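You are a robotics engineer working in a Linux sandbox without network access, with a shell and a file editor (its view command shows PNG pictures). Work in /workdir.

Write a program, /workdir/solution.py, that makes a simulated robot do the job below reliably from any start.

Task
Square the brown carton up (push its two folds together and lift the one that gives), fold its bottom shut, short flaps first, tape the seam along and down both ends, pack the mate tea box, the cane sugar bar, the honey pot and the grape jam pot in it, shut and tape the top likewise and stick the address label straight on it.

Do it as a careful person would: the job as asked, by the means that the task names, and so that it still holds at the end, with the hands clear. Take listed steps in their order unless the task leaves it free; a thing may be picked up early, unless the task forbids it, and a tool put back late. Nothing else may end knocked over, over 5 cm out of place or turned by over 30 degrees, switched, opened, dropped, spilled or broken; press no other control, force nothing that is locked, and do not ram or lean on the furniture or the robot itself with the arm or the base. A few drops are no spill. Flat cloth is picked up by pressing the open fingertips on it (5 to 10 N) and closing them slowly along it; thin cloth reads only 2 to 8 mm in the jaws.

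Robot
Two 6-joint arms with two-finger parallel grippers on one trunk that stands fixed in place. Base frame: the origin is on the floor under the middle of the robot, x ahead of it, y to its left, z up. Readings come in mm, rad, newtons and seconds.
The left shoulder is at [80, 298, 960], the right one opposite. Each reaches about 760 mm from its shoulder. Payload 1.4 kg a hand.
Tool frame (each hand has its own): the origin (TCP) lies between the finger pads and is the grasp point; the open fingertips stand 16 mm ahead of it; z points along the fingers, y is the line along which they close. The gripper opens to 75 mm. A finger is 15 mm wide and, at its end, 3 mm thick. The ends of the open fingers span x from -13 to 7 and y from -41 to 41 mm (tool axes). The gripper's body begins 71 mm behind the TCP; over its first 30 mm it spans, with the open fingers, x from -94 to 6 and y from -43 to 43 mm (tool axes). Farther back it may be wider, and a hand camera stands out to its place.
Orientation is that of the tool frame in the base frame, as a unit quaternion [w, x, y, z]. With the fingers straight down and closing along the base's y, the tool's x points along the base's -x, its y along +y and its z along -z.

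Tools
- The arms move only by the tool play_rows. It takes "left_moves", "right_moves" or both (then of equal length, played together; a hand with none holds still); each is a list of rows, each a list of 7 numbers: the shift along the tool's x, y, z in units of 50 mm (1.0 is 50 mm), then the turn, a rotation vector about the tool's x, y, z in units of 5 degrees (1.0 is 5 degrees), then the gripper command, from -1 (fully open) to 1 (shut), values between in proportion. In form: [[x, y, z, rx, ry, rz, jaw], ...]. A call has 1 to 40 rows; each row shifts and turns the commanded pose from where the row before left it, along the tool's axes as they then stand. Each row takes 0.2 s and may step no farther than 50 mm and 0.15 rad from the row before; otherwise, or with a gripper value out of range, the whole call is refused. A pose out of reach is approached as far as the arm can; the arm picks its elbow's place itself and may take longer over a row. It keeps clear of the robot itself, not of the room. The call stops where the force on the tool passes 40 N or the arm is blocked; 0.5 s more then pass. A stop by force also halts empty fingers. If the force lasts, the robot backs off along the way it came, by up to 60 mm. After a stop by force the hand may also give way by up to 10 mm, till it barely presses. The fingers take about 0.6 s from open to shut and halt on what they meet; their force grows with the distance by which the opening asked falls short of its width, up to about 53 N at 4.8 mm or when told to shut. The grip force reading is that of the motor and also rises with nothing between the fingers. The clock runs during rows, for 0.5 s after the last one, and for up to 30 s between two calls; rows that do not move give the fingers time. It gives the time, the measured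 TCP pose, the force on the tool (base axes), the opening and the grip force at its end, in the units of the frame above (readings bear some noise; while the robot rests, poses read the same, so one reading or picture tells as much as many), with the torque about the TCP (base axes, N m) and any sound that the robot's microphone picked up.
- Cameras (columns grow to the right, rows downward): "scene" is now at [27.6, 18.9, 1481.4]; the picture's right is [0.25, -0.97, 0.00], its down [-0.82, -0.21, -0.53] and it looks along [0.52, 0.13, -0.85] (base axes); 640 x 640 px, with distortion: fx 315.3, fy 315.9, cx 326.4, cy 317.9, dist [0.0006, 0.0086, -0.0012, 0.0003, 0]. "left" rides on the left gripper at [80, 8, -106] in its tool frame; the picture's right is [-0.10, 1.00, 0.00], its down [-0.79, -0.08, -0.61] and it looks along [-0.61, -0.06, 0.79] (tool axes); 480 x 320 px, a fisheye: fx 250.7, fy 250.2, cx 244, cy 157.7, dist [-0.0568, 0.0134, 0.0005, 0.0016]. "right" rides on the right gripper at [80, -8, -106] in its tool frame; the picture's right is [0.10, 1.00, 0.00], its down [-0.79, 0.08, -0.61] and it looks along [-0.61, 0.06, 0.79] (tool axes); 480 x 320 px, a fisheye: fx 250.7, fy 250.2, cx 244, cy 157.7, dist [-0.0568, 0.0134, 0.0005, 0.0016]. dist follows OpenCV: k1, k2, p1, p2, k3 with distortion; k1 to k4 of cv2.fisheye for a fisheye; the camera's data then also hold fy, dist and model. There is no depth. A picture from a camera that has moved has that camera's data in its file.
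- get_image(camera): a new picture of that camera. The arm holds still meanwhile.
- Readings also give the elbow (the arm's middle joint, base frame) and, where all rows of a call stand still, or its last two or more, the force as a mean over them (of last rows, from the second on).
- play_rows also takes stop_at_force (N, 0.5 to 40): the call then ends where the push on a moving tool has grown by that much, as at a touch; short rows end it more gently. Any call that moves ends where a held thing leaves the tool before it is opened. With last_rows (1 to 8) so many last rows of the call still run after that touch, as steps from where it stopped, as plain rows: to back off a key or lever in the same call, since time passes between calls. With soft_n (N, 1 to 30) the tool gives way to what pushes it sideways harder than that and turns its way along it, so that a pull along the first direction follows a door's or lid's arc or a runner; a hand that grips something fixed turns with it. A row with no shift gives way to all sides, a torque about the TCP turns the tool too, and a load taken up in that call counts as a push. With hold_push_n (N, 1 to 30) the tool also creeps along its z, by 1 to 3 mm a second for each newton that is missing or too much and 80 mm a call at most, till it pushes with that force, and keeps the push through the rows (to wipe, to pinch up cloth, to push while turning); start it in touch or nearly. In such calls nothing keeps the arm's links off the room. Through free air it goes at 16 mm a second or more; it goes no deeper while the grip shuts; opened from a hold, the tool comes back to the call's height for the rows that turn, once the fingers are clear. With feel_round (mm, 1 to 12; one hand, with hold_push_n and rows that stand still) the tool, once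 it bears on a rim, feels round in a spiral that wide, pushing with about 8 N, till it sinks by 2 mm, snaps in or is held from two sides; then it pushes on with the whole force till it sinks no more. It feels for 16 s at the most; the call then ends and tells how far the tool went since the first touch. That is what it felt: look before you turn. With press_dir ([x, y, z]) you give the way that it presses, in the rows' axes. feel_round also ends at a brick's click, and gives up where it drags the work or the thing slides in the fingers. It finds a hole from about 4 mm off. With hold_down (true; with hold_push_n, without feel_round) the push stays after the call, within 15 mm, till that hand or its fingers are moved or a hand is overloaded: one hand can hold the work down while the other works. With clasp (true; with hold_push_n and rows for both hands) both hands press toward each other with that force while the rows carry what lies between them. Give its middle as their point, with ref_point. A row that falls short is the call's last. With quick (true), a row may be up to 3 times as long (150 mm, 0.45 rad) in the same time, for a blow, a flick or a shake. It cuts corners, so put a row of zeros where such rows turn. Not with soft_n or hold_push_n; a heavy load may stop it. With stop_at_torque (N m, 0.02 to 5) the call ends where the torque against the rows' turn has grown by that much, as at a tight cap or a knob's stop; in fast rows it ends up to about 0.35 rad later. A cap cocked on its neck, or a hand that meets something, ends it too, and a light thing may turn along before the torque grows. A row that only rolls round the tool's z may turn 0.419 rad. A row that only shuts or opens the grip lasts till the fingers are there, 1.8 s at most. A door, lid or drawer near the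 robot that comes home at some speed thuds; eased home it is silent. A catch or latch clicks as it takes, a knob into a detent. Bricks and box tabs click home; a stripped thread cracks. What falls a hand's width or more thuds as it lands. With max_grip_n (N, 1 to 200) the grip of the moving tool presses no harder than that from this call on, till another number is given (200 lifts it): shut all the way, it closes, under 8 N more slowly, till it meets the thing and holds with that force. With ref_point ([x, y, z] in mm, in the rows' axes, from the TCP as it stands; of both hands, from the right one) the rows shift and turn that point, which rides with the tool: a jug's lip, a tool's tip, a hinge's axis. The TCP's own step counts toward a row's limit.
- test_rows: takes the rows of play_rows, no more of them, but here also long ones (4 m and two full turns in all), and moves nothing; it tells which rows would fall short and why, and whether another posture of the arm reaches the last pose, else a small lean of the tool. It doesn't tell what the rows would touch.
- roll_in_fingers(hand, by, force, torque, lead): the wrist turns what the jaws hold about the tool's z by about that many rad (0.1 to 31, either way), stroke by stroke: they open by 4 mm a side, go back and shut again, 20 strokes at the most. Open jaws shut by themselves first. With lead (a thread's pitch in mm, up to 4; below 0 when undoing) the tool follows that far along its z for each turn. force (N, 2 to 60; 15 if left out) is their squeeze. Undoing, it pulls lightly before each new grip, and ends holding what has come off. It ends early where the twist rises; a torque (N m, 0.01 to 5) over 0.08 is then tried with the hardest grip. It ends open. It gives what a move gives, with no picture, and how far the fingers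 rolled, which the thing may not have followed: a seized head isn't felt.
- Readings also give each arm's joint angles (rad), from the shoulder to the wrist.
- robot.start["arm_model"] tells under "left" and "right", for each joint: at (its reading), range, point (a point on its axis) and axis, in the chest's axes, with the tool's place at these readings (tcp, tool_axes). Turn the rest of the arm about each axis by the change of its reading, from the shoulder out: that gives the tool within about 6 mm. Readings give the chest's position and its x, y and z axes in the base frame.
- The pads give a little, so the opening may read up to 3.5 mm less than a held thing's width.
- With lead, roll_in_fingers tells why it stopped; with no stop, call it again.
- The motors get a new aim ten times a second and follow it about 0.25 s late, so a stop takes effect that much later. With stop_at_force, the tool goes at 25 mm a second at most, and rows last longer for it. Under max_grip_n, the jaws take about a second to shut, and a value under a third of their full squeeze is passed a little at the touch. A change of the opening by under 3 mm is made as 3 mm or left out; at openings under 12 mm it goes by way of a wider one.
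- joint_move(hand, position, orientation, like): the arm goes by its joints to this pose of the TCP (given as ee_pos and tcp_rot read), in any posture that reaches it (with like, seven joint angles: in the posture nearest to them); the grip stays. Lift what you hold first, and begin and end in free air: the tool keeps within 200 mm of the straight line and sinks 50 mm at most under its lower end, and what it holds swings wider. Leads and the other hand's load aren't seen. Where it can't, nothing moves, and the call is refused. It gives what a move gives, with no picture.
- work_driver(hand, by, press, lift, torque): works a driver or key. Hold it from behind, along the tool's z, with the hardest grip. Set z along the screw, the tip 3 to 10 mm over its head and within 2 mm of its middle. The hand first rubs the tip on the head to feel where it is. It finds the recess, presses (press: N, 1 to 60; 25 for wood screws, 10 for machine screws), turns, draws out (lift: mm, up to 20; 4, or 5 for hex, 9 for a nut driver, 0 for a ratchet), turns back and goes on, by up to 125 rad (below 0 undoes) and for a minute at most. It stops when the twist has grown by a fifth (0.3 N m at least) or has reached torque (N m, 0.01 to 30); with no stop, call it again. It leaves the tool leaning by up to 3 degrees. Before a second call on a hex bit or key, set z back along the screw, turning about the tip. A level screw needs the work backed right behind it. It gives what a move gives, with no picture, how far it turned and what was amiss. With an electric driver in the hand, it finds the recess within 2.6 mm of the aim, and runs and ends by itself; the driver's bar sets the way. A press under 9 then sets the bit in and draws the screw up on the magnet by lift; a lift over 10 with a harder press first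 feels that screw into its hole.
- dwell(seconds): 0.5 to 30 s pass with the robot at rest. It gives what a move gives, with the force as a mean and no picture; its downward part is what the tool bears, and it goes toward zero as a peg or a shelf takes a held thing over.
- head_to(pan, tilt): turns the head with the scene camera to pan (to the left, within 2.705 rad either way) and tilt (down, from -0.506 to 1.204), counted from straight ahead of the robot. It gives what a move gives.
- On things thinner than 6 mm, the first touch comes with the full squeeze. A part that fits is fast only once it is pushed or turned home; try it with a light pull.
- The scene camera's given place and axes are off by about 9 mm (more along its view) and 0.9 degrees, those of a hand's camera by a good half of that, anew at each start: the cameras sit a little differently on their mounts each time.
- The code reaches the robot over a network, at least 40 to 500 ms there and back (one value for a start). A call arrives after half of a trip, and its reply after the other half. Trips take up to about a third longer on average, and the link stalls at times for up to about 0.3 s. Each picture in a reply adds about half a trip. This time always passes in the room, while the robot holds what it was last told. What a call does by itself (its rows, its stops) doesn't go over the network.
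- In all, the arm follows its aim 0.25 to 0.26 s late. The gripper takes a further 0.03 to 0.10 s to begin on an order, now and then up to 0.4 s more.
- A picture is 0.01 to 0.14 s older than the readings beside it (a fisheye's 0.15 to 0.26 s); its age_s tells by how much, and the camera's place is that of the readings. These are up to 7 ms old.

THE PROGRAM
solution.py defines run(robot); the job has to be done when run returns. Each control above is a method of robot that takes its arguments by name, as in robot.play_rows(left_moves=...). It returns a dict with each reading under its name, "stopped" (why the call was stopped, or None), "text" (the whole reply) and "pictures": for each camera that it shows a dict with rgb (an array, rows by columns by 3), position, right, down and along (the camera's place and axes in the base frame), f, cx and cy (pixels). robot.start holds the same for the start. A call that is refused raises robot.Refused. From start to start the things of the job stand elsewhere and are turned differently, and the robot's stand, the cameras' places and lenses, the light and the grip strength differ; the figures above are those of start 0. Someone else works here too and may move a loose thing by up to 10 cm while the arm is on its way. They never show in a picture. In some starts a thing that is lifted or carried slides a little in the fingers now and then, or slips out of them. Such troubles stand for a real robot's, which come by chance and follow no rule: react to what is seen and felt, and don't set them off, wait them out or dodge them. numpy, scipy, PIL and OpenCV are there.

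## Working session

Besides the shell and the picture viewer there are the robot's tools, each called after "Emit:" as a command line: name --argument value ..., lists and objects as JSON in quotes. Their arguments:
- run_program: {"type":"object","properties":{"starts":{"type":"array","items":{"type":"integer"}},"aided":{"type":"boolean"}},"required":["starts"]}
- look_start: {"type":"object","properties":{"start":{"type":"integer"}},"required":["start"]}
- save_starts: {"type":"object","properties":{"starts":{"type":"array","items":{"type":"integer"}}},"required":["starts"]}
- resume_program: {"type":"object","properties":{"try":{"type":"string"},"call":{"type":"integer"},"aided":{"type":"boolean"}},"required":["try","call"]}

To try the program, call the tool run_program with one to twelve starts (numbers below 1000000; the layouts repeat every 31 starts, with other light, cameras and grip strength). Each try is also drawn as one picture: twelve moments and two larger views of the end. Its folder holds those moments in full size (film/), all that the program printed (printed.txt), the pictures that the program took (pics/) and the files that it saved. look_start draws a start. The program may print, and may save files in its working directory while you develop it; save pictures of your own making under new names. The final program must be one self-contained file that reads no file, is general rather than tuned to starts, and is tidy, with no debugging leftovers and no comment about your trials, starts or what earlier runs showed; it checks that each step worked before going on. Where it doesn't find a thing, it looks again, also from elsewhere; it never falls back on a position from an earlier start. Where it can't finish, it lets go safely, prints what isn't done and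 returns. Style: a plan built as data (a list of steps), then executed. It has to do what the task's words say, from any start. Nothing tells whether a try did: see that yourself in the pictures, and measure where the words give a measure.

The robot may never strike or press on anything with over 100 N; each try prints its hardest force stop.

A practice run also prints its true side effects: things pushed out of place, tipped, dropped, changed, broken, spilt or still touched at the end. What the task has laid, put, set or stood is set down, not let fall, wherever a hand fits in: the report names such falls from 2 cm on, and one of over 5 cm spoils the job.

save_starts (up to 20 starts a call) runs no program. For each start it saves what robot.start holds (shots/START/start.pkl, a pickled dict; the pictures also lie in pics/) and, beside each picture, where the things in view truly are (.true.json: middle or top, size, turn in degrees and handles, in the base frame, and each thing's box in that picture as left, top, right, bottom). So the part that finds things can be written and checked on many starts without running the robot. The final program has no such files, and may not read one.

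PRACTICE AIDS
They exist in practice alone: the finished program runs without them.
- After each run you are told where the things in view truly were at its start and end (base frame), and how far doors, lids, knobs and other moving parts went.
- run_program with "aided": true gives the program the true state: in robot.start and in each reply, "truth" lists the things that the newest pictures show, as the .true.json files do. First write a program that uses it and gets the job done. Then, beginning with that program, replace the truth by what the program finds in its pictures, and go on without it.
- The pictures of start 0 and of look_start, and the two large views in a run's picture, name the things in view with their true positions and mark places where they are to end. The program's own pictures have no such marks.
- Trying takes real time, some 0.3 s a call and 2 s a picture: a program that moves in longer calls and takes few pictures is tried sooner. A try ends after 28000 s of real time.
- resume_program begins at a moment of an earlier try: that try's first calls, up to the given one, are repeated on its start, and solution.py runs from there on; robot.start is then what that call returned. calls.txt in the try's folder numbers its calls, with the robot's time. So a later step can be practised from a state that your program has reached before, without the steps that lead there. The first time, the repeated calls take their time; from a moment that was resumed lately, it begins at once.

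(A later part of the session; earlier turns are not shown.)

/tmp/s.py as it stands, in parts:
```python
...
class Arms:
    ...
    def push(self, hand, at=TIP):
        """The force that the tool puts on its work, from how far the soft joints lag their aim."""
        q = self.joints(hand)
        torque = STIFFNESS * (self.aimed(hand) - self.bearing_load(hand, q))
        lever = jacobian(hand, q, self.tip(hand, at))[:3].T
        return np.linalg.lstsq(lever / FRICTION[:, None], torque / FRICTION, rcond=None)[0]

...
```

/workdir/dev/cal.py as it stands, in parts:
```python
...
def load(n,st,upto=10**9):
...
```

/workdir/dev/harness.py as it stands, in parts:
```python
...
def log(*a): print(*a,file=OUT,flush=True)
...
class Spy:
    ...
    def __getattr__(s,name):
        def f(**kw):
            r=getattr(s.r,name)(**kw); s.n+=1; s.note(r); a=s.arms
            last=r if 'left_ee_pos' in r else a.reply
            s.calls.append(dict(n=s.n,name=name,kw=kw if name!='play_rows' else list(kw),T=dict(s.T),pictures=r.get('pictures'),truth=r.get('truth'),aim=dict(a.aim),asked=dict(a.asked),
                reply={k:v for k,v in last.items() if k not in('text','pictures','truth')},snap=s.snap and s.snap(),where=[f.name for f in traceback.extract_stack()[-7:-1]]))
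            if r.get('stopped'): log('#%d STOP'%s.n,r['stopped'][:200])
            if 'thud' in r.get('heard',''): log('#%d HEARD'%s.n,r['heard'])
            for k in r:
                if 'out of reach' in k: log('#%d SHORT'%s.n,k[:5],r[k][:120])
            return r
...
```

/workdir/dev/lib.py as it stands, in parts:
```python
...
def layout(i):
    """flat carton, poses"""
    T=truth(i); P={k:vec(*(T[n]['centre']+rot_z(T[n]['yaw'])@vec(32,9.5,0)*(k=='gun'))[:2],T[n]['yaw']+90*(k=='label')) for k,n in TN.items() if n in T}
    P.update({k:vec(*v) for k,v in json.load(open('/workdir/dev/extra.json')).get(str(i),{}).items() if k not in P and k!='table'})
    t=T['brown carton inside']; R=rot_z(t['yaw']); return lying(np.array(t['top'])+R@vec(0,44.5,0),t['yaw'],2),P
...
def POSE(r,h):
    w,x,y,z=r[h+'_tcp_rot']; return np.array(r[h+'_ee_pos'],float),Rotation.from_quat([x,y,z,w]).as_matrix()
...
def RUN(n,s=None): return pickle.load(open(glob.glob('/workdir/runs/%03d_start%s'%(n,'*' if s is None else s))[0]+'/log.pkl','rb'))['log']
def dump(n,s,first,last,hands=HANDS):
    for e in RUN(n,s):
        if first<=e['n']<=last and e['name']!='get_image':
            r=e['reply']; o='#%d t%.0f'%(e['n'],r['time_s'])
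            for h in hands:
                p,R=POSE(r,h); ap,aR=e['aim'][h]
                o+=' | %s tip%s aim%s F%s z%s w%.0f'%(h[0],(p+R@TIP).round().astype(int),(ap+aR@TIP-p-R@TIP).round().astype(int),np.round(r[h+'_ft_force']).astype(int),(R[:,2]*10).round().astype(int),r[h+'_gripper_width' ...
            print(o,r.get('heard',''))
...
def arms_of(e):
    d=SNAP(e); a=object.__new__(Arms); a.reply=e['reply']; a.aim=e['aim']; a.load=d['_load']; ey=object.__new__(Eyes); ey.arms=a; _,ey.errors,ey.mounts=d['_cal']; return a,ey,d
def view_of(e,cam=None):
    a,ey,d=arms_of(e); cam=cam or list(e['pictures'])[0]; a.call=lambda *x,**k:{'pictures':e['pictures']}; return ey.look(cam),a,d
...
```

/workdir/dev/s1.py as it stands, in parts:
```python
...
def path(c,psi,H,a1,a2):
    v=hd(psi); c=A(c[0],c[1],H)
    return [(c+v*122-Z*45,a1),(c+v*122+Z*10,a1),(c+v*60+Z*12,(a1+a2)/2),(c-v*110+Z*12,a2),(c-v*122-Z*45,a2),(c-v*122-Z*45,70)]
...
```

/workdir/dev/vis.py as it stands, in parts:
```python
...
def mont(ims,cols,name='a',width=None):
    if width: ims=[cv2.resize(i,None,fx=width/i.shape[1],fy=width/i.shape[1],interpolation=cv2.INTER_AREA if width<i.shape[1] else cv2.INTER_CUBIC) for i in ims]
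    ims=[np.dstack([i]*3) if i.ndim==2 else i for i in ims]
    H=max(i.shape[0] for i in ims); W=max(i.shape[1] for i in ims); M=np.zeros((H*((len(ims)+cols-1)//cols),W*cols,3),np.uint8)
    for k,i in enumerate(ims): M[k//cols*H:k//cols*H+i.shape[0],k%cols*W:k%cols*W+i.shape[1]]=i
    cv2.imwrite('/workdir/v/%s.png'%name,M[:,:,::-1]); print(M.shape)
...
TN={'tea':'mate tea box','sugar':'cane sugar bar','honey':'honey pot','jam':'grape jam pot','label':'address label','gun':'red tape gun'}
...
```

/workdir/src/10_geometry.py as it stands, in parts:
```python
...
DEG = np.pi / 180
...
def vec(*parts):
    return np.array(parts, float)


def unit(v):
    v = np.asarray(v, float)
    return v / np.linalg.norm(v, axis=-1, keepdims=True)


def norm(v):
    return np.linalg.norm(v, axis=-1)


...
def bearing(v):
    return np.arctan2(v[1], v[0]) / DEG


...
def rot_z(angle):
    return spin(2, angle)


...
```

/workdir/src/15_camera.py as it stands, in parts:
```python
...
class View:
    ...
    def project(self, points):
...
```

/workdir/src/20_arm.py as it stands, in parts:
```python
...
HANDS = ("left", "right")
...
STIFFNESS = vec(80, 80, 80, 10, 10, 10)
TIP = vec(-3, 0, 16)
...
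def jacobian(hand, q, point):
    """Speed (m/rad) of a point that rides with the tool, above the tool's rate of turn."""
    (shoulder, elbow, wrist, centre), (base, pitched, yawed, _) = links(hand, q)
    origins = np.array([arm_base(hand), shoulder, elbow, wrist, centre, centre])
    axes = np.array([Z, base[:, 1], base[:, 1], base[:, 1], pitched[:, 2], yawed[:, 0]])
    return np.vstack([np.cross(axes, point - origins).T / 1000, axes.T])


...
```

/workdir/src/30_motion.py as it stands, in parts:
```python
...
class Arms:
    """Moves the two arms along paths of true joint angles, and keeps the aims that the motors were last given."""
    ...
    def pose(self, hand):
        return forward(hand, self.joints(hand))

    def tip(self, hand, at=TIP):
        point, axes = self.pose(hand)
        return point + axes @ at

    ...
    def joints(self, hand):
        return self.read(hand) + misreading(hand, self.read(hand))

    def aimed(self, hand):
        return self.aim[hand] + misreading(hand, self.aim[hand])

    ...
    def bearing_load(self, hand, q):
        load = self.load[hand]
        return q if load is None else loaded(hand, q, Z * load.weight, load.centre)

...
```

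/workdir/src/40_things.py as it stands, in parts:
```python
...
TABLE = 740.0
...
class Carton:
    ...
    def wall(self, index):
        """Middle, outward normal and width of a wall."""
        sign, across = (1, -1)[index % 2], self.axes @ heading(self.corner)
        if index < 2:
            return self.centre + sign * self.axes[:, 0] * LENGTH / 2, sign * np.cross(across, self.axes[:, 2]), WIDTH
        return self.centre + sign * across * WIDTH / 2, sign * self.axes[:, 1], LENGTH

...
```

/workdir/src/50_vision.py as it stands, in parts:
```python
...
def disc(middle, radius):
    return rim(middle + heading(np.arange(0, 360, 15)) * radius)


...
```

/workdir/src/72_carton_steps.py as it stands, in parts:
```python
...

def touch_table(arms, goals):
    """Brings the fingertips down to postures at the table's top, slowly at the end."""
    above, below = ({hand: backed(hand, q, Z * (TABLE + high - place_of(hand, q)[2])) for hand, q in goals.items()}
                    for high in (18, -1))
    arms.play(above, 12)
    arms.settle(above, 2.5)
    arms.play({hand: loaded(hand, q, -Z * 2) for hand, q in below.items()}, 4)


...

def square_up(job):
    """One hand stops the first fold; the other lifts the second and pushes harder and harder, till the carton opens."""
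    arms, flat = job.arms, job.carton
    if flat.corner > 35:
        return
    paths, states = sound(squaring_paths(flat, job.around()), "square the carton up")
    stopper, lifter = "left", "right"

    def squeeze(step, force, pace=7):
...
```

```bash
cd /workdir/dev; cat >> lib.py <<'EOF'
FRICTION = vec(0.5, 0.8, 0.8, 0.1, 0.08, 0.08)
def _push(self, hand, at=TIP):
    q = self.joints(hand)
    torque = STIFFNESS * (self.aimed(hand) - self.bearing_load(hand, q))
    lever = jacobian(hand, q, self.tip(hand, at))[:3].T
    return np.linalg.lstsq(lever / FRICTION[:, None], torque / FRICTION, rcond=None)[0]
Arms.push=_push
def I(v): return str(np.round(v).astype(int)).replace('  ',' ').replace('  ',' ').replace('[ ','[')
EOF
cat > /tmp/sq.py <<'EOF'
import sys; sys.path.insert(0,'/workdir/dev')
from lib import *
def show(n,s,a0,a1):
    L=RUN(n,s); print('---',n,s)
    flat=None
    for e in L:
        if a0<=e['n']<=a1 and e['name']=='play_rows' and 'square_up' in e['where']+['square_up']*('squeeze' in e['where'] or 'touch_table' in e['where']):
            a,ey,d=arms_of(e); c=d['carton']; yaw=bearing(c.axes[:,0]); R=rot_z(yaw); o=c.wall(3)[0]*vec(1,1,0)+Z*TABLE
            s_='#%d'%e['n']
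            for h in HANDS:
                p,A=a.pose(h); s_+=' | %s%s F%s M%s z%s x%s'%(h[0],((a.tip(h)-o)@R).round(1),I(a.push(h)@R),I(np.array(e['reply'][h+'_ft_force'])@R),I(A[:,2]@R*57.3),I(A[:,0]@R*10))
            print(s_.replace('  ',' ').replace('  ',' '),e['where'][-4:-2])
for arg in sys.argv[1:]:
    show(*map(int,arg.split(',')))
EOF
python3 /tmp/sq.py 103,17,108,146 103,17,160,178 103,10,68,86 
```

```text
--- 103 17
#109 | l[-374.2 -125.9 290.5] F[0 0 0] M[0 1 0] z[-4 14 -55] x[3 -9 -3] | r[279.8 0.1 85.9] F[0 0 -1] M[0 -1 1] z[-29 25 -43] x[0 -9 -5] ['travel', 'play']
#110 | l[-126.5 -2.2 77.3] F[1 0 -1] M[0 -4 1] z[32 0 -48] x[0 -10 0] | r[280.1 0. 86. ] F[0 0 -1] M[-1 -2 0] z[-29 25 -43] x[0 -9 -5] ['travel', 'play']
#111 | l[-125.3 1.6 21.1] F[1 0 -1] M[1 0 1] z[32 0 -48] x[0 -10 0] | r[280.1 2.6 22.3] F[-1 1 -1] M[1 0 0] z[-28 25 -43] x[0 -9 -5] ['touch_table', 'play']
#112 | l[-123.3 -0.4 16.7] F[1 0 -1] M[0 -1 0] z[32 0 -48] x[0 -10 0] | r[279.8 -0.4 17.3] F[-1 1 -1] M[0 4 0] z[-29 25 -43] x[0 -9 -5] ['settle', 'play']
#113 | l[-125.8 -2.2 -1.9] F[1 0 -2] M[0 -1 2] z[31 0 -48] x[0 -10 0] | r[278.3 -3.4 1.7] F[-1 1 -3] M[2 4 2] z[-28 24 -44] x[0 -9 -5] ['touch_table', 'play']
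#114 | l[-125.9 -2.2 -1.6] F[0 0 -1] M[0 -1 0] z[31 0 -48] x[0 -10 0] | r[278. -1.2 3.6] F[0 -1 1] M[0 2 -1] z[-29 25 -43] x[0 -9 -5] ['squeeze', 'play']
#115 | l[-122.4 -3. -1.1] F[1 0 -1] M[0 -1 -1] z[32 0 -48] x[0 -10 0] | r[250.1 -3. 4.6] F[0 0 1] M[-1 -5 1] z[-30 24 -43] x[0 -9 -5] ['squeeze', 'play']
#116 | l[-124.8 -2. -1.6] F[0 0 -1] M[0 1 1] z[32 0 -48] x[0 -10 0] | r[276.2 1.6 14.5] F[0 0 0] M[0 -2 0] z[-29 25 -43] x[0 -9 -5] ['squeeze', 'play']
#117 | l[-122.1 -2.6 -1.5] F[1 0 0] M[-1 0 0] z[32 0 -48] x[0 -10 0] | r[250.1 -3.5 8.1] F[0 0 0] M[1 0 -1] z[-30 24 -43] x[0 -9 -5] ['squeeze', 'play']
#118 | l[-120. -3.4 -1.5] F[4 0 -1] M[-5 -3 1] z[32 -1 -48] x[0 -10 0] | r[246.7 -3.7 10.1] F[-4 0 0] M[6 5 0] z[-30 24 -42] x[0 -9 -5] ['squeeze', 'play']
#119 | l[-107.8 -5.  1.7] F[2 0 0] M[1 0 0] z[34 -1 -46] x[0 -10 0] | r[205.2 -13.4 60.7] F[0 -1 1] M[0 0 -1] z[-33 21 -42] x[0 -9 -5] ['squeeze', 'play']
#120 | l[-99.3 -6.7 5.2] F[1 0 -1] M[-1 -1 0] z[35 -1 -45] x[0 -10 0] | r[190.7 -19.3 63.5] F[0 0 1] M[0 0 0] z[-34 20 -41] x[0 -9 -4] ['squeeze', 'play']
#121 | l[-105. -4.6 2.7] F[0 0 0] M[0 -1 1] z[34 -1 -46] x[0 -10 0] | r[179. -14.6 100.7] F[0 0 0] M[0 1 -1] z[-31 22 -43] x[0 -9 -5] ['squeeze', 'play']
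#122 | l[-109.5 -4.2 2. ] F[0 0 -1] M[0 -2 0] z[34 -1 -46] x[0 -10 0] | r[150.9 -14.8 120.7] F[0 0 0] M[1 -2 -1] z[-28 22 -45] x[0 -9 -5] ['squeeze', 'play']
#123 | l[-113.4 -4.8 0.4] F[0 0 0] M[1 -1 0] z[33 -1 -47] x[0 -10 0] | r[121.6 -12.2 130.5] F[0 0 1] M[1 -2 -1] z[-26 23 -46] x[0 -9 -5] ['squeeze', 'play']
#124 | l[-113.4 -3.4 0.9] F[0 0 -1] M[1 -1 0] z[33 -1 -47] x[0 -10 0] | r[ 85.8 -12.4 135.5] F[0 0 -1] M[1 -3 0] z[-25 24 -46] x[0 -9 -5] ['squeeze', 'play']
#125 | l[-114.6 -4.1 -1.5] F[0 0 0] M[1 -1 0] z[33 -1 -47] x[0 -10 0] | r[ 49.4 -11.4 129.8] F[0 1 -1] M[0 1 0] z[-23 24 -47] x[0 -9 -5] ['squeeze', 'play']
#126 | l[-120.1 -2.5 -1.7] F[-1 0 0] M[0 0 0] z[32 -1 -48] x[0 -10 0] | r[112.7 -2.9 137.7] F[0 0 1] M[-2 6 -1] z[-23 25 -46] x[0 -9 -5] ['squeeze', 'play']
#127 | l[-122. -2.5 -1.6] F[-1 0 -1] M[1 0 1] z[32 -1 -48] x[0 -10 0] | r[170. 0.5 131.6] F[0 0 1] M[-1 6 1] z[-24 26 -45] x[0 -9 -5] ['squeeze', 'play']
#128 | l[-142.6 -2.9 6.8] F[-1 0 0] M[-1 0 0] z[31 0 -48] x[0 -10 0] | r[225.5 1.4 132.7] F[0 0 0] M[0 1 2] z[-25 26 -44] x[0 -9 -5] ['squeeze', 'play']
#129 | l[-162.8 -5.4 73.3] F[0 0 1] M[0 -2 0] z[31 -1 -48] x[0 -10 0] | r[240. 1.7 204.4] F[0 0 0] M[-2 -5 -1] z[-25 26 -45] x[0 -9 -5] ['shift', 'play']
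#135 | l[-383.6 -124.4 290.7] F[0 0 0] M[1 1 0] z[-4 14 -55] x[3 -9 -3] | r[278.5 1.3 82.4] F[0 0 0] M[0 -2 0] z[-28 25 -43] x[0 -9 -5] ['travel', 'play']
#136 | l[-123.3 -1.9 79. ] F[0 0 0] M[0 -2 1] z[32 0 -48] x[0 -10 0] | r[279.1 1.2 82.5] F[0 0 0] M[-1 -1 0] z[-28 25 -43] x[0 -9 -5] ['travel', 'play']
#137 | l[-123.5 -1. 21.3] F[1 0 -1] M[0 -1 1] z[32 0 -48] x[0 -10 0] | r[277.6 1.7 21.8] F[0 0 -1] M[1 2 1] z[-28 25 -43] x[0 -9 -5] ['touch_table', 'play']
#138 | l[-122.7 -1. 18.1] F[0 0 0] M[1 -1 1] z[32 0 -47] x[0 -10 0] | r[278.1 1.4 19.4] F[0 0 -1] M[1 3 -1] z[-28 25 -43] x[0 -9 -5] ['settle', 'play']
#139 | l[-126.2 -3.3 -1.8] F[1 0 -2] M[-1 -1 2] z[31 0 -48] x[0 -10 0] | r[278.9 -2.6 0.8] F[-1 1 -3] M[1 -1 5] z[-28 24 -44] x[0 -9 -5] ['touch_table', 'play']
#140 | l[-126.5 -3.2 -1.5] F[0 0 -1] M[0 0 1] z[31 0 -48] x[0 -10 0] | r[278. -1.4 4.9] F[0 0 1] M[1 -1 0] z[-28 24 -43] x[0 -9 -5] ['squeeze', 'play']
#141 | l[-123.1 -3.1 -1.2] F[1 0 -1] M[0 3 -1] z[32 0 -48] x[0 -10 0] | r[251.2 -2.9 7.4] F[0 0 1] M[1 0 -1] z[-30 24 -43] x[0 -9 -5] ['squeeze', 'play']
#142 | l[-125.1 -2.2 -1.6] F[0 0 -1] M[0 0 0] z[32 0 -48] x[0 -10 0] | r[277. 2.4 16.7] F[0 1 0] M[-1 -3 0] z[-29 25 -43] x[0 -9 -5] ['squeeze', 'play']
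#143 | l[-123. -3.2 -1.7] F[1 0 -1] M[0 -1 0] z[32 0 -48] x[0 -10 0] | r[249.8 -2.8 10. ] F[0 0 0] M[0 1 0] z[-30 24 -43] x[0 -9 -5] ['squeeze', 'play']
#144 | l[-109.8 -6.7 2. ] F[2 0 0] M[0 -1 0] z[34 -1 -46] x[0 -10 0] | r[220.5 -7.3 19.5] F[0 0 0] M[1 4 -1] z[-34 22 -41] x[0 -9 -5] ['squeeze', 'play']
--- 103 17
#160 | l[-126.1 -3.9 -1.7] F[0 0 -1] M[0 -1 1] z[31 0 -48] x[0 -10 0] | r[278.1 -1.9 2. ] F[0 0 0] M[0 -1 1] z[-28 24 -43] x[0 -9 -5] ['squeeze', 'play']
#161 | l[-123.2 -3.5 -1.7] F[1 0 -1] M[1 -2 1] z[32 -1 -48] x[0 -10 0] | r[252.7 -2.2 3.5] F[-1 1 0] M[1 6 -2] z[-29 24 -43] x[0 -9 -5] ['squeeze', 'play']
#162 | l[-120.7 -3.2 -1.4] F[4 0 -2] M[-3 -2 2] z[32 0 -47] x[0 -10 0] | r[246.5 -4.7 2.8] F[-4 0 0] M[2 -4 0] z[-30 23 -43] x[0 -9 -5] ['squeeze', 'play']
#163 | l[-120.6 -3.1 -1.3] F[5 0 -2] M[-6 -1 2] z[32 0 -47] x[0 -10 0] | r[241. -4. 56.3] F[-6 0 0] M[7 1 -1] z[-28 24 -44] x[0 -9 -5] ['squeeze', 'play']
#164 | l[-119.9 -3.4 -1.2] F[7 0 -2] M[-7 0 3] z[32 0 -47] x[0 -10 0] | r[239.8 -4.1 57.2] F[-8 0 0] M[8 4 0] z[-28 24 -44] x[0 -9 -5] ['squeeze', 'play']
#165 | l[-119.4 -3.6 -1. ] F[9 0 -3] M[-8 -1 4] z[32 0 -47] x[0 -10 0] | r[238.2 -4.3 58.3] F[-10 0 -1] M[10 -3 1] z[-28 24 -44] x[0 -9 -5] ['squeeze', 'play']
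#166 | l[-119.2 -3.7 -0.9] F[11 0 -3] M[-12 0 2] z[32 -1 -47] x[0 -10 0] | r[237.1 -4.6 60.7] F[-12 0 -2] M[11 -2 1] z[-28 24 -44] x[0 -9 -5] ['squeeze', 'play']
#167 | l[-118.8 -3.9 -0.9] F[13 0 -4] M[-13 -1 4] z[33 0 -47] x[0 -10 0] | r[236. -4.3 61.3] F[-13 0 -2] M[14 2 1] z[-28 24 -44] x[0 -9 -5] ['squeeze', 'play']
#168 | l[-118.1 -4.1 -0.5] F[15 0 -4] M[-14 3 2] z[33 0 -47] x[0 -10 0] | r[235.1 -4.9 61.1] F[-15 0 -2] M[15 -1 2] z[-28 24 -44] x[0 -9 -5] ['squeeze', 'play']
#169 | l[-117.8 -4.3 -0.7] F[16 0 -5] M[-16 1 5] z[33 -1 -47] x[0 -10 0] | r[234. -5.3 60.9] F[-17 0 -2] M[16 -4 2] z[-29 23 -44] x[0 -9 -5] ['squeeze', 'play']
#170 | l[-117.3 -4.5 -0.4] F[18 0 -5] M[-18 1 6] z[33 -1 -47] x[0 -10 0] | r[233. -5.4 61.3] F[-19 0 -3] M[19 1 3] z[-29 24 -44] x[0 -9 -5] ['squeeze', 'play']
#171 | l[-116.9 -4.8 -0.3] F[20 0 -6] M[-20 -2 3] z[33 -1 -47] x[0 -10 0] | r[232. -5.4 61.4] F[-21 0 -3] M[21 2 2] z[-29 24 -44] x[0 -9 -5] ['squeeze', 'play']
#172 | l[-121.8 -2.7 -1. ] F[2 0 -1] M[-3 5 -1] z[32 0 -48] x[0 -10 0] | r[242.5 -3.9 59.5] F[-3 1 0] M[2 -2 0] z[-27 24 -44] x[0 -9 -5] ['squeeze', 'play']
#173 | l[-123.1 -2.5 -1.4] F[-1 0 0] M[1 1 0] z[32 0 -48] x[0 -10 0] | r[257.5 1.3 10. ] F[0 1 -1] M[0 -2 0] z[-28 25 -43] x[0 -9 -5] ['squeeze', 'play']
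#174 | l[-123.7 -2.1 -1.8] F[-1 0 -1] M[-1 0 1] z[32 0 -48] x[0 -10 0] | r[277.9 1.9 7.7] F[0 0 0] M[-1 -3 0] z[-28 25 -43] x[0 -9 -5] ['squeeze', 'play']
#175 | l[-144.1 -4.7 66.1] F[0 0 1] M[1 3 -2] z[31 -1 -48] x[0 -10 0] | r[292.2 0.8 71.6] F[0 0 1] M[-2 -4 -2] z[-28 24 -43] x[0 -9 -5] ['shift', 'play']
--- 103 10
#68 | l[-123.5 -29.3 18.8] F[1 0 -2] M[0 0 0] z[32 13 -46] x[0 -10 -3] | r[277.2 -30.5 18.4] F[0 0 -1] M[0 -2 0] z[-29 0 -50] x[0 -10 0] ['settle', 'play']
#69 | l[-126.3 -32.1 -0. ] F[2 1 -3] M[-1 -2 3] z[31 12 -46] x[0 -10 -2] | r[278.8 -30.8 -2. ] F[0 0 -2] M[-1 -2 2] z[-28 0 -50] x[0 -10 0] ['touch_table', 'play']
#70 | l[-126.2 -32.1 0.3] F[1 0 -2] M[1 0 1] z[31 12 -46] x[0 -10 -2] | r[277.7 -31.7 0. ] F[1 0 1] M[-1 -2 0] z[-29 -1 -50] x[0 -10 0] ['squeeze', 'play']
#71 | l[-124.1 -32.6 0.8] F[2 0 -2] M[0 2 -1] z[32 12 -46] x[0 -10 -2] | r[252.7 -32.9 1.9] F[0 0 1] M[0 1 -2] z[-30 -1 -49] x[0 -10 0] ['squeeze', 'play']
#72 | l[-125.3 -32.6 0.4] F[1 0 -3] M[-1 -1 2] z[32 12 -46] x[0 -10 -2] | r[275.4 -28.3 7.9] F[0 0 0] M[-1 -1 0] z[-29 0 -50] x[0 -10 0] ['squeeze', 'play']
#73 | l[-123.4 -33.1 0.7] F[2 0 -2] M[1 2 0] z[32 12 -46] x[0 -10 -2] | r[250.8 -33.2 5.1] F[0 1 1] M[0 -1 0] z[-30 -1 -49] x[0 -10 0] ['squeeze', 'play']
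#74 | l[-119.7 -34.  0.8] F[5 0 -3] M[-5 0 3] z[32 11 -46] x[0 -10 -2] | r[245.9 -31.3 8.3] F[-4 0 0] M[3 -1 -1] z[-30 -1 -49] x[0 -10 0] ['squeeze', 'play']
#75 | l[-119.5 -34.1 0.9] F[6 0 -3] M[-5 1 3] z[33 11 -46] x[0 -10 -2] | r[240.2 -31.1 58.8] F[-5 0 0] M[5 1 -1] z[-28 -1 -50] x[0 -10 0] ['squeeze', 'play']
#76 | l[-118.8 -34.3 0.7] F[8 0 -3] M[-8 1 3] z[33 11 -46] x[0 -10 -2] | r[238.4 -31.8 61.1] F[-7 0 0] M[8 -4 1] z[-28 -1 -50] x[0 -10 0] ['squeeze', 'play']
#77 | l[-117.9 -34.4 0.9] F[9 0 -4] M[-10 1 5] z[33 11 -46] x[0 -10 -2] | r[237.2 -31.3 62.8] F[-9 0 -1] M[9 -3 1] z[-28 -1 -50] x[0 -10 0] ['squeeze', 'play']
#78 | l[-117.5 -34.6 1. ] F[11 0 -4] M[-8 -1 3] z[33 11 -46] x[0 -10 -2] | r[233.6 -31.2 64.1] F[-10 0 -1] M[11 4 -1] z[-29 -1 -50] x[0 -10 0] ['squeeze', 'play']
#79 | l[-119.9 -34.  1. ] F[5 0 -3] M[-3 -1 1] z[33 11 -46] x[0 -10 -2] | r[205.6 -30.4 104.3] F[-4 0 0] M[3 -1 0] z[-26 -1 -51] x[0 -10 0] ['squeeze', 'play']
#80 | l[-120.2 -33.9 0.8] F[4 0 -3] M[-3 1 2] z[33 11 -46] x[0 -10 -2] | r[168.8 -30.5 132.3] F[-3 0 -1] M[3 -6 -1] z[-25 -1 -51] x[0 -10 0] ['squeeze', 'play']
#81 | l[-120.6 -34.  0.5] F[3 0 -3] M[-2 -1 2] z[33 11 -46] x[0 -10 -2] | r[135.3 -29.6 146.8] F[-3 1 -3] M[2 4 3] z[-24 0 -52] x[0 -10 0] ['squeeze', 'play']
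#82 | l[-120.8 -33.9 0.7] F[3 0 -3] M[-1 1 2] z[33 11 -46] x[0 -10 -2] | r[ 94. -30.1 151.4] F[-2 0 -4] M[4 -7 2] z[-24 0 -52] x[0 -10 0] ['squeeze', 'play']
#83 | l[-126.2 -31.6 0.4] F[4 0 -5] M[-4 0 2] z[32 12 -46] x[0 -10 -2] | r[ 68. -29.7 149.6] F[-6 1 -6] M[4 4 7] z[-30 0 -49] x[0 -10 0] ['squeeze', 'play']
#84 | l[-126.7 -31.4 0.5] F[2 0 -4] M[-3 -1 2] z[32 12 -46] x[0 -10 -2] | r[110.1 -29.3 151.1] F[0 0 -3] M[2 -3 1] z[-24 0 -52] x[0 -10 0] ['squeeze', 'play']
#85 | l[-127. -31.7 0.3] F[1 0 -3] M[-1 -1 2] z[32 12 -46] x[0 -10 -2] | r[169.3 -30.4 134.2] F[0 1 0] M[0 -6 -1] z[-24 -1 -52] x[0 -10 0] ['squeeze', 'play']
#86 | l[-142.7 -36.4 4.4] F[-1 0 1] M[-1 -1 0] z[31 11 -47] x[0 -10 -2] | r[224.5 -27.7 129.2] F[0 0 0] M[0 6 1] z[-25 0 -52] x[0 -10 0] ['squeeze', 'play']
```

```bash
cd /workdir/dev; cat > /tmp/p.py <<'EOF'
import sys; sys.path.insert(0,'/workdir/dev')
from lib import *
L=RUN(103,17)
T={}
for e in L:
    if 108<=e['n']<=134: T=e['T']
c=T['brown carton']; R=rot_z(c['yaw']); o=vec(*c['centre'][:2],TABLE)
for k,t in T.items():
    if 'wall' in k or 'carton' in k or k=='inside': print(k,{q:(((np.array(v)-o)@R).round(1) if q in('centre','pivot','top') else v) for q,v in t.items() if q not in('name','box')})
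EOF
python3 /tmp/p.py; ls ../runs | awk -F_ '{print $1}' | uniq -c | tail -22 | tr '\n' ' '
```

```text
brown carton {'centre': array([0., 0., 2.]), 'size': [220.0, 101.0, 4.0], 'yaw': -71.0, 'tilt': 0, 'foot_top_z': [740.0, 743.0], 'n': 134}
inside {'top': array([ -0.4, -44.3,  78. ]), 'size': [208.0, 138.0], 'yaw': -71.0, 'n': 134}
left wall {'centre': array([-35.7,   0.7,   8. ]), 'moves': 'turns', 'axis': [-0.95, -0.32, 0.0], 'pivot': array([39.2,  0.2,  9. ]), 'now': 2.0, 'shut_open': [90.0, 0.0], 'n': 130}
back wall {'centre': array([149.9,  -0.8,  11. ]), 'moves': 'turns', 'axis': [-0.95, -0.32, 0.0], 'pivot': array([259.6,  -1.6,   9. ]), 'now': 178.0, 'shut_open': [90.0, 0.0], 'n': 130}
right wall {'centre': array([184.7,  -1.2,   4. ]), 'moves': 'turns', 'axis': [-0.95, -0.32, 0.0], 'pivot': array([109.7,  -0.8,   3. ]), 'now': 2.0, 'shut_open': [90.0, 0.0], 'n': 129}
      1 082       1 083       1 084       1 085       1 086       1 087       1 088       1 089       1 090       1 091       1 092       1 093       1 094       1 095       6 096       1 097       1 098       1 099       1 100       1 101       1 102       5 103 
```

```bash
cd /workdir/dev; cat > /tmp/sq2.py <<'EOF'
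import sys; sys.path.insert(0,'/workdir/dev')
from lib import *
import os
for d in sorted(glob.glob('/workdir/runs/*_start*')):
    n=int(os.path.basename(d)[:3])
    if n<60 or not os.path.exists(d+'/log.pkl'): continue
    try: L=pickle.load(open(d+'/log.pkl','rb'))['log']
    except Exception as e: continue
    seq=[]; groups=[]
    for e in L:
        w=e.get('where',[])
        if e['name']=='play_rows' and ('square_up' in w or 'squeeze' in w) and 'travel' not in w: seq.append(e)
        elif seq and e['name']!='play_rows': groups.append(seq); seq=[]
    if seq: groups.append(seq)
    for g in groups:
        tips={h:np.array([POSE(e['reply'],h)[0]+POSE(e['reply'],h)[1]@TIP for e in g]) for h in HANDS}
        al=unit((tips['right'][0]-tips['left'][0])*vec(1,1,0)); side=np.cross(Z,al)
        F=np.array([np.array(e['reply']['right_ft_force'])@al for e in g])
        span=norm(tips['right']-tips['left']); z=tips['right'][:,2]; 
        k0=int(np.argmax(z<z.min()+1.0)) ; A={h:POSE(g[k0]['reply'],h)[1] for h in HANDS}
        lean={h:np.arcsin(abs(A[h][2,0]))/DEG for h in HANDS}; tilt={h:np.arcsin(abs(A[h][:,2]@al))/DEG for h in HANDS}
        T=g[-1]['T']; th=[T[k]['now'] for k in('left wall','right wall') if k in T]
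        print(os.path.basename(d),'#%d'%g[0]['n'],'lean %d/%d tilt %d/%d'%(lean['left'],lean['right'],tilt['left'],tilt['right']),'  '.join('%.0f,%.0f,%.0f'%(zz-z.min(),f,s-370) for zz,f,s in list(zip(z,F,span))[k0:k0+15] if s<392))
EOF
python3 /tmp/sq2.py | cut -c1-250
```

```text
103_start0 #91 lean 3/1 tilt 35/27 11,2,9  4,2,7  5,4,-3  58,7,-3  60,8,-4  61,9,-5  63,6,-11  106,6,-26  136,4,-51  150,3,-75  155,3,-110  141,4,-145
103_start10 #67 lean 18/0 tilt 32/30 4,0,4  7,0,1  11,3,-7  61,5,-9  63,8,-11  65,9,-13  66,11,-17  106,3,-32  135,3,-56  149,2,-79  154,4,-111  153,4,-128
103_start13 #108 lean 1/32 tilt 29/19 9,-1,8  4,-1,6  3,6,0  57,8,1  59,10,-1  59,11,-2  60,12,-4  62,16,-5  60,15,-7  61,14,-9  57,0,15
103_start13 #138 lean 1/32 tilt 29/29 8,1,6  9,5,-0  59,9,1  58,9,-1  60,10,-3  61,11,-6  63,12,-12  108,2,-25  131,4,-43  146,4,-65  152,2,-99  148,4,-121  152,0,-81
103_start17 #111 lean 2/29 tilt 35/30 3,-1,2  7,1,2  9,5,-3  59,-0,-51  62,0,-73  99,-0,-69  119,1,-83  129,1,-101  134,1,-129  128,0,-159  136,-2,-99  130,-1,-49
103_start17 #137 lean 2/29 tilt 34/30 7,1,4  9,0,3  19,1,-39
103_start17 #157 lean 2/29 tilt 35/30 3,1,6  3,2,-3  56,7,-4  57,8,-5  58,10,-7  60,11,-8  61,14,-10  61,15,-11  60,16,-13  61,19,-14  61,21,-16  59,2,-1  10,-0,11
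103_start17 #183 lean 2/29 tilt 34/30 10,1,3  9,4,-3  62,0,-55  65,-1,-75  101,0,-70  121,1,-85  129,0,-102  136,-0,-127  129,1,-161  136,0,-99  134,-0,-48  131,-1,18
103_start17 #207 lean 2/29 tilt 34/30 6,-1,6  12,5,-3  60,-0,-53  66,1,-71  98,-1,-68  122,0,-83  130,1,-100  138,0,-126  129,1,-160  138,1,-96  134,-1,-48  132,-2,20
```

```bash
cd /workdir/dev; ls ../runs/*/log.pkl | wc -l; python3 - <<'EOF'
import sys; sys.path.insert(0,'/workdir/dev')
from lib import *
import os,collections
for d in sorted(glob.glob('/workdir/runs/0[7-9]*_start*')):
    if not os.path.exists(d+'/log.pkl'): continue
    try: L=pickle.load(open(d+'/log.pkl','rb'))['log']
    except Exception as e: print(d,repr(e)[:60]); continue
    c=collections.Counter(w for e in L for w in e.get('where',[]) if 'squ' in w)
    if c or 'where' not in L[0]: print(os.path.basename(d),len(L),dict(c),list(L[0])[:12] if 'where' not in L[0] else '')
EOF
```

```text
121
070_start9 34 {} ['n', 'name', 'kw', 'T', 'pictures', 'truth', 'aim', 'asked', 'reply', 'snap']
071_start9 69 {} ['n', 'name', 'kw', 'T', 'pictures', 'truth', 'aim', 'asked', 'reply', 'snap']
072_start9 16 {} ['n', 'name', 'kw', 'T', 'pictures', 'truth', 'aim', 'asked', 'reply', 'snap']
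073_start9 3 {} ['n', 'name', 'kw', 'T', 'pictures', 'truth', 'aim', 'asked', 'reply', 'snap']
074_start9 3 {} ['n', 'name', 'kw', 'T', 'pictures', 'truth', 'aim', 'asked', 'reply', 'snap']
075_start9 45 {} ['n', 'name', 'kw', 'T', 'pictures', 'truth', 'aim', 'asked', 'reply', 'snap']
076_start9 22 {} ['n', 'name', 'kw', 'T', 'pictures', 'truth', 'aim', 'asked', 'reply', 'snap']
077_start9 42 {} ['n', 'name', 'kw', 'T', 'pictures', 'truth', 'aim', 'asked', 'reply', 'snap']
078_start9 28 {} ['n', 'name', 'kw', 'T', 'pictures', 'truth', 'aim', 'asked', 'reply', 'snap']
079_start9 56 {} ['n', 'name', 'kw', 'T', 'pictures', 'truth', 'aim', 'asked', 'reply', 'snap']
080_start9 28 {} ['n', 'name', 'kw', 'T', 'pictures', 'truth', 'aim', 'asked', 'reply', 'snap']
081_start9 28 {} ['n', 'name', 'kw', 'T', 'pictures', 'truth', 'aim', 'asked', 'reply', 'snap']
082_start9 18 {} ['n', 'name', 'kw', 'T', 'pictures', 'truth', 'aim', 'asked', 'reply', 'snap']
083_start9 16 {} ['n', 'name', 'kw', 'T', 'pictures', 'truth', 'aim', 'asked', 'reply', 'snap']
084_start9 30 {} ['n', 'name', 'kw', 'T', 'pictures', 'truth', 'aim', 'asked', 'reply', 'snap']
085_start9 52 {} ['n', 'name', 'kw', 'T', 'pictures', 'truth', 'aim', 'asked', 'reply', 'snap']
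086_start9 66 {} ['n', 'name', 'kw', 'T', 'pictures', 'truth', 'aim', 'asked', 'reply', 'snap']
087_start9 2 {} ['n', 'name', 'kw', 'T', 'pictures', 'truth', 'aim', 'asked', 'reply', 'snap']
088_start9 28 {} ['n', 'name', 'kw', 'T', 'pictures', 'truth', 'aim', 'asked', 'reply', 'snap']
089_start9 9 {} ['n', 'name', 'kw', 'T', 'pictures', 'truth', 'aim', 'asked', 'reply', 'snap']
090_start9 119 {} ['n', 'name', 'kw', 'T', 'pictures', 'truth', 'aim', 'asked', 'reply', 'snap']
091_start9 39 {} ['n', 'name', 'kw', 'T', 'pictures', 'truth', 'aim', 'asked', 'reply', 'snap']
092_start9 117 {} ['n', 'name', 'kw', 'T', 'pictures', 'truth', 'aim', 'asked', 'reply', 'snap']
093_start9 11 {} ['n', 'name', 'kw', 'T', 'pictures', 'truth', 'aim', 'asked', 'reply', 'snap']
094_start9 27 {} ['n', 'name', 'kw', 'T', 'pictures', 'truth', 'aim', 'asked', 'reply', 'snap']
095_start9 41 {} ['n', 'name', 'kw', 'T', 'pictures', 'truth', 'aim', 'asked', 'reply', 'snap']
096_start0 56 {} ['n', 'name', 'kw', 'T', 'pictures', 'truth', 'aim', 'asked', 'reply', 'snap']
096_start1 223 {} ['n', 'name', 'kw', 'T', 'pictures', 'truth', 'aim', 'asked', 'reply', 'snap']
096_start10 220 {} ['n', 'name', 'kw', 'T', 'pictures', 'truth', 'aim', 'asked', 'reply', 'snap']
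096_start13 108 {} ['n', 'name', 'kw', 'T', 'pictures', 'truth', 'aim', 'asked', 'reply', 'snap']
096_start17 137 {} ['n', 'name', 'kw', 'T', 'pictures', 'truth', 'aim', 'asked', 'reply', 'snap']
096_start5 262 {} ['n', 'name', 'kw', 'T', 'pictures', 'truth', 'aim', 'asked', 'reply', 'snap']
097_start5 23 {} ['n', 'name', 'kw', 'T', 'pictures', 'truth', 'aim', 'asked', 'reply', 'snap']
098_start1 19 {} ['n', 'name', 'kw', 'T', 'pictures', 'truth', 'aim', 'asked', 'reply', 'snap']
099_start5 23 {} ['n', 'name', 'kw', 'T', 'pictures', 'truth', 'aim', 'asked', 'reply', 'snap']
```

```bash
cd /workdir/dev; cat > /tmp/sq2.py <<'EOF'
import sys; sys.path.insert(0,'/workdir/dev')
from lib import *
import os
for d in sorted(glob.glob('/workdir/runs/*_start*')):
    n=int(os.path.basename(d)[:3])
    if n<int(sys.argv[1]) or not os.path.exists(d+'/log.pkl'): continue
    try: L=[e for e in pickle.load(open(d+'/log.pkl','rb'))['log'] if e['name']=='play_rows']
    except Exception as e: continue
    if not L: continue
    tips={h:np.array([POSE(e['reply'],h)[0]+POSE(e['reply'],h)[1]@TIP for e in L]) for h in HANDS}
    span=norm(tips['right']-tips['left']); low=(tips['left'][:,2]<752)&(span<440)
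    k=0
    while k<len(L):
        if not(low[k] and tips['right'][k,2]<765 and span[k]>350): k+=1; continue
        j=k
        while j<len(L) and low[j]: j+=1
        g=L[k:j]; al=unit((tips['right'][k]-tips['left'][k])*vec(1,1,0)); z=tips['right'][k:j,2]
        F=np.array([np.array(e['reply']['right_ft_force'])@al for e in g]); A={h:POSE(g[0]['reply'],h)[1] for h in HANDS}
        lean={h:np.arcsin(abs(A[h][2,0]))/DEG for h in HANDS}; tilt={h:np.arcsin(abs(A[h][:,2]@al))/DEG for h in HANDS}
        print(os.path.basename(d),'#%d'%g[0]['n'],'lean %d/%d tilt %d/%d'%(lean['left'],lean['right'],tilt['left'],tilt['right']),'z0 %.0f'%z[0],' '.join('%.0f,%.0f,%.0f'%(zz-z[0],f,s-370) for zz,f,s in list(zip(z,F,span[k:j]))[:17] if 320<s<392))
        k=j
EOF
python3 /tmp/sq2.py 15 | cut -c1-200 | grep -v "^103"
```

```text
Traceback (most recent call last):
  File "/tmp/sq2.py", line 10, in <module>
    tips={h:np.array([POSE(e['reply'],h)[0]+POSE(e['reply'],h)[1]@TIP for e in L]) for h in HANDS}
                           ~^^^^^^^^^
KeyError: 'reply'
```

```bash
cd /workdir/dev; sed -i "s/if e\['name'\]=='play_rows'\]/if e['name']=='play_rows' and 'reply' in e]/" /tmp/sq2.py; python3 /tmp/sq2.py 15 | cut -c1-200 | grep -v "^103"
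```

```text
055_start0 #6 lean 0/0 tilt 4/2 z0 745 4,6,4 28,6,4 68,4,5 69,10,2 71,15,1 69,16,-1 86,20,-18 140,-0,-41
057_start0 #6 lean 0/0 tilt 4/2 z0 746 3,7,4 27,6,4 66,7,5 67,15,2 67,14,0 71,16,-10
057_start8 #6 lean 0/0 tilt 4/2 z0 745 -2,5,-2 28,5,-2 65,5,-3 66,11,-7 68,12,-9 68,15,-12 68,0,12
058_start8 #6 lean 14/0 tilt 30/3 z0 746 
061_start0 #34 lean 2/2 tilt 31/0 z0 749 1,-1,13 1,7,2 22,5,2 23,4,1 25,7,-1 25,9,-2 25,14,-3 27,16,-4 26,16,-6 27,18,-8 28,22,-9 28,24,-10 29,25,-11 30,27,-12 33,30,-14
061_start5 #34 lean 2/11 tilt 28/26 z0 750 -5,-1,5 -3,6,-6 22,5,-5 24,6,-7 25,7,-7 26,9,-9 25,14,-10 27,13,-11 27,16,-12 27,19,-13 27,22,-14 28,21,-15 28,25,-16 27,24,-18 29,28,-19 33,30,-22
061_start8 #34 lean 12/3 tilt 20/3 z0 748 -5,1,8 -3,4,-2 22,5,-3 24,6,-5 25,8,-6 24,9,-7 25,11,-9 25,13,-10 25,17,-12 26,17,-13 26,20,-15 25,22,-16 26,23,-18 122,1,7
062_start8 #107 lean 29/4 tilt 10/30 z0 752 -3,1,3 -2,7,-3 49,5,-4 49,7,-6 51,9,-7 52,11,-8 52,13,-10 59,12,-20 53,1,-5 1,-1,6
062_start8 #127 lean 29/3 tilt 10/5 z0 750 -5,-0,1 -6,6,-5 47,5,-11 49,7,-15 49,2,-7 1,-0,4
063_start3 #34 lean 17/12 tilt 4/12 z0 751 -2,0,2 -1,4,-5 50,6,-6 52,7,-8 53,9,-9 53,10,-11 54,13,-13 58,12,-21 100,4,-30
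063_start5 #34 lean 1/11 tilt 11/30 z0 755 -8,0,5 -6,3,-5 48,7,-5 50,11,-6 51,11,-7 50,12,-9 51,13,-10 52,16,-11 51,16,-12 51,20,-14 51,21,-15 50,23,-16 51,25,-17 51,28,-18 43,1,14
065_start5 #34 lean 3/11 tilt 33/30 z0 756 -9,0,11 -6,5,-5 47,7,-5 49,8,-6 50,8,-7 50,13,-9 50,17,-9 51,17,-11 51,19,-11 51,18,-15 60,21,-22 90,5,-25 112,5,-43
066_start16 #34 lean 0/12 tilt 33/32 z0 757 -7,2,12 -5,5,-1 46,8,-2 47,8,-3 48,9,-4 49,10,-6 54,12,-14 90,6,-22 119,4,-44 126,0,-40
067_start9 #34 lean 12/2 tilt 33/10 z0 742 11,-1,12 12,4,-4 62,5,-4 66,8,-6 67,9,-7 68,10,-9 74,11,-18 107,4,-26 136,4,-50
096_start1 #95 lean 0/2 tilt 32/29 z0 743 5,1,7 8,4,-5 59,6,-5 61,7,-5 62,9,-6 63,9,-11 103,5,-25 130,5,-45 136,0,-44 127,-1,19
096_start10 #68 lean 18/1 tilt 32/29 z0 742 5,2,3 8,4,-7 62,6,-9 62,10,-10 64,9,-12 66,11,-14 71,11,-23 105,5,-31 130,-0,14
096_start13 #108 lean 1/33 tilt 29/20 z0 753 
096_start17 #122 lean 2/28 tilt 34/30 z0 749 3,1,5 4,4,-3 55,6,-4 56,6,-6 59,11,-7 59,10,-8 60,14,-10 60,15,-11 59,17,-12 58,18,-13 58,22,-15 58,22,-17
096_start5 #100 lean 2/11 tilt 32/30 z0 745 5,1,7 8,4,-4 59,8,-4 61,9,-6 63,10,-6 62,14,-8 64,12,-16 104,2,-26 131,4,-46 140,0,-43 129,0,20
```

```bash
cd /workdir/dev; cat vis.py | head -30; cat ../src/64*; cat > /tmp/cf.py <<'EOF'
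import sys; sys.path.insert(0,'/workdir/dev')
from vis import *
ims=[]
for n,s,k,name in [(103,0,399,'jam'),(103,0,401,'jam'),(103,0,349,'honey'),(103,17,71,'honey'),(103,13,522,'honey'),(103,10,429,'jam')]:
    e=[e for e in RUN(n,s) if e['n']==k][0]; v,a,d=view_of(e); im=np.ascontiguousarray(v.rgb.copy())
    t=e['T'][TN[name]]['centre']
    for z,col in ((45,(255,0,0)),(0,(0,255,255))):
        for p in v.project(disc(vec(*t[:2],TABLE+z),25.5)[:,0]): cv2.circle(im,tuple(p.astype(int).tolist()),1,col,-1)
    ims.append(im)
mont(ims,3)
EOF
python3 /tmp/cf.py
```

```text
from lib import *
CORN=np.array([(a,b,c) for a in(-.5,.5) for b in(-.5,.5) for c in(-.5,.5)])
EDG=[(i,j) for i in range(8) for j in range(i) if bin(i^j).count('1')==1]
def wire(im,v,box,col=(255,0,255),s=1):
    c=box.centre+(CORN*2*box.half)@box.axes.T
    for i,j in EDG: cv2.polylines(im,[(((v.project(np.linspace(c[i],c[j],8))+.5)*s-.5)*16).clip(-1e5,1e5).astype(np.int32)],False,col,1,cv2.LINE_AA,4)
def big(v,s=2): return cv2.resize(np.ascontiguousarray(v.rgb),None,fx=s,fy=s,interpolation=cv2.INTER_CUBIC)
def mont(ims,cols,name='a',width=None):
    if width: ims=[cv2.resize(i,None,fx=width/i.shape[1],fy=width/i.shape[1],interpolation=cv2.INTER_AREA if width<i.shape[1] else cv2.INTER_CUBIC) for i in ims]
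    ims=[np.dstack([i]*3) if i.ndim==2 else i for i in ims]
    H=max(i.shape[0] for i in ims); W=max(i.shape[1] for i in ims); M=np.zeros((H*((len(ims)+cols-1)//cols),W*cols,3),np.uint8)
    for k,i in enumerate(ims): M[k//cols*H:k//cols*H+i.shape[0],k%cols*W:k%cols*W+i.shape[1]]=i
    cv2.imwrite('/workdir/v/%s.png'%name,M[:,:,::-1]); print(M.shape)
from scipy.optimize import least_squares
def START(i): return pickle.load(open(f'/workdir/shots/{i}/start.pkl','rb'))
def true_view(i,cam):
    v=View(START(i)['pictures'][cam]); T=json.load(open(f'/workdir/shots/{i}/pics/000_{cam}.true.json'))['things']; H,W=v.rgb.shape[:2]
    obs=[(t['centre']+(CORN*t['size'])@rot_z(t['yaw']).T,np.array(t['box'],float)) for t in T if 'box' in t and len(t.get('size',()))==3]
    def res(x):
        w=v.moved(x); r=[]
        for c,b in obs:
            u=w.project(c); r+=list((np.r_[u.min(0),u.max(0)]-b)*((b>1)&(b<vec(W,H,W,H)-2)))
        return np.r_[r,x/vec(8,8,8,1,1,1)*(.4 if cam=='scene' else .1)]
    f=least_squares(res,np.zeros(6),loss='soft_l1'); w=v.moved(f.x); w.err=f.x; w.rms=np.sqrt((f.fun**2).mean()); w.n=len(obs); return w
def rect(c,yaw,a,b,z): return [vec(*c[:2],z)+rot_z(yaw)@vec(i*a/2,j*b/2,0) for i,j in((1,1),(-1,1),(-1,-1),(1,-1))]
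def known_edges(T):
    E={}; t=T['inside'] if 'inside' in T else T['brown carton inside']; yaw=t['yaw']; c=np.array(t['top'])+rot_z(yaw)@vec(75,44.5,0)
    E['card']=rim(rect(c,yaw,370,251,751),10)
    for k,n in(('honey','honey pot'),('jam','grape jam pot')):
        if n in T: E[k]=rim(vec(*T[n]['centre'][:2],785)+heading(np.arange(0,360,18))*25.5)
# ---------------------------------------------------------------- ways of handling the goods

PLACES_IN_CARTON = {"tea": (54, 31), "sugar": (58, -32), "honey": (-70, -19), "jam": (-70, 40)}
GRIP_DEPTH = 18
WORKING_ROOM = Box((520, -10, TABLE), (500, 480, 200))


class Held:
    """One of the goods in a hand whose fingertips are at this point, with these axes."""

    weight = 1.0

    def __init__(self, name, pose, point, axes):
        length, width, height = GOODS[name]
        middles = vec(*pose[:2], TABLE + height / 2) + heading(pose[2]) * np.linspace(-1, 1, 3)[:, None] * (length - width) / 2
        self.balls = np.column_stack([(middles - point) @ axes + TIP, np.full(3, width * 0.62)])
        self.name, self.width, self.centre, self.way_back = name, width, self.balls[1, :3], None

    def is_held(self, opening):
        return self.width - 8 < opening < self.width + 5


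def moving_path(name, pose, point, yaw, taking, leaving, high, tilts, leans):
    """A hand's path down to one of the goods, and down from `high` to set it at this point and yaw.

    `taking` and `leaving` are the obstacles at the two places. A box may be taken askew, as it lines up with the pads."""
    length, width, height = GOODS[name]
    grips = (range(0, 360, 30), (-16, -8, 0), [0], [0]) if name in POTS else ((0, 180), [0], (0, 20), range(-18, 19, 9))
    turn, swing, place, askew, half, tilt, lean = grid(*grips, (0, 180), tilts, leans)
    first, last = rot_z(pose[2] + turn + half), rot_z(yaw) @ rot_x(lean) @ rot_z(half + swing)
    grip, dislike = X * place[:, None] + Z * (height - GRIP_DEPTH), abs(tilt) / 100 + abs(lean) / 30 + place / 100 + abs(askew) / 12
    starts, ends = vec(*pose[:2], TABLE) + np.einsum("kij,kj->ki", first, grip), point + np.einsum("kij,kj->ki", last, grip)
    square, first, last = first @ pointing(0, tilt), first @ pointing(0, tilt, askew), last @ pointing(0, tilt)
    stations = [(starts - first[:, :, 2] * back + Z * z, first, taking, dislike) for back, z in ((70, 15), (35, 8), (0, 0), (0, 70))]
    stations += [(ends + Z * z, last, leaving, dislike) for z in np.linspace(high, 5, 6)]
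    cost, path = easiest(Path(hand, stations, width + 12, stride=360, roomy=12, rigid=True) for hand in HANDS)
    pick = path.picks[0]
    return cost, path, Held(name, pose, starts[pick], square[pick]), vec(*point[:2], yaw)


def packing_path(name, pose, carton, things):
    """The path that takes one of the goods to its place in the carton."""
    point = carton.place(*PLACES_IN_CARTON[name], CARD - HEIGHT / 2)
    return moving_path(name, pose, point, bearing(carton.axes[:, 0]), FLOOR + things + carton.boxes(),
                       FLOOR + things + carton.boxes(work=range(12), by=FINGERS), HEIGHT + FLAP + 20,
                       (-20, 0, 15, 25, 30, 35, 40), range(-10, 11, 5))


def squaring_room(flat, fixtures):
    """The room that the flat carton and the hands at its folds need, and more if it has to be shifted first."""
    axes = rot_z(bearing(flat.axes[:, 0]))
    if squaring_paths(flat, fixtures)[0] > 5:
        return [Can(flat.centre, 270, 200)]
    return [Box(flat.centre, (410, 290, 200), axes), Box(flat.centre, (600, 120, 200), axes)]


def parking_plan(name, pose, things, reserved, carton):
    """Takes one of the goods to a spot outside the reserved room, from which it can be packed in this carton."""
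    spots = np.column_stack(grid(np.arange(things.near + 55, 680, 25), np.arange(things.right + 60, things.left - 60, 25), [TABLE]))
    room = np.min([thing.distance(spots + Z * 20) for thing in things + reserved], axis=0) - GOODS[name][0] / 2
    dislike = strain(90, room, 45) + norm(spots[:, :2] - pose[:2]) / 250 + abs(spots[:, 0] - 480) / 400

    def plan(index, turn):
        spot = spots[index]
        yaw = bearing(spot - arm_base(HANDS[int(spot[1] < 0)])) + turn
        cost, *rest = moving_path(name, pose, spot, yaw, FLOOR + things, FLOOR + things, 70, range(-30, 71, 10), [0])
        return (cost + dislike[index] + (cost < 20 and packing_path(name, vec(*spot[:2], yaw), carton, things)[0] / 2), *rest)

    return cheapest((plan(index, turn) for index in dislike.argsort() for turn in ([0] if name in POTS else (0, -45, 45))), 4, 12)
(640, 1440, 3)
```

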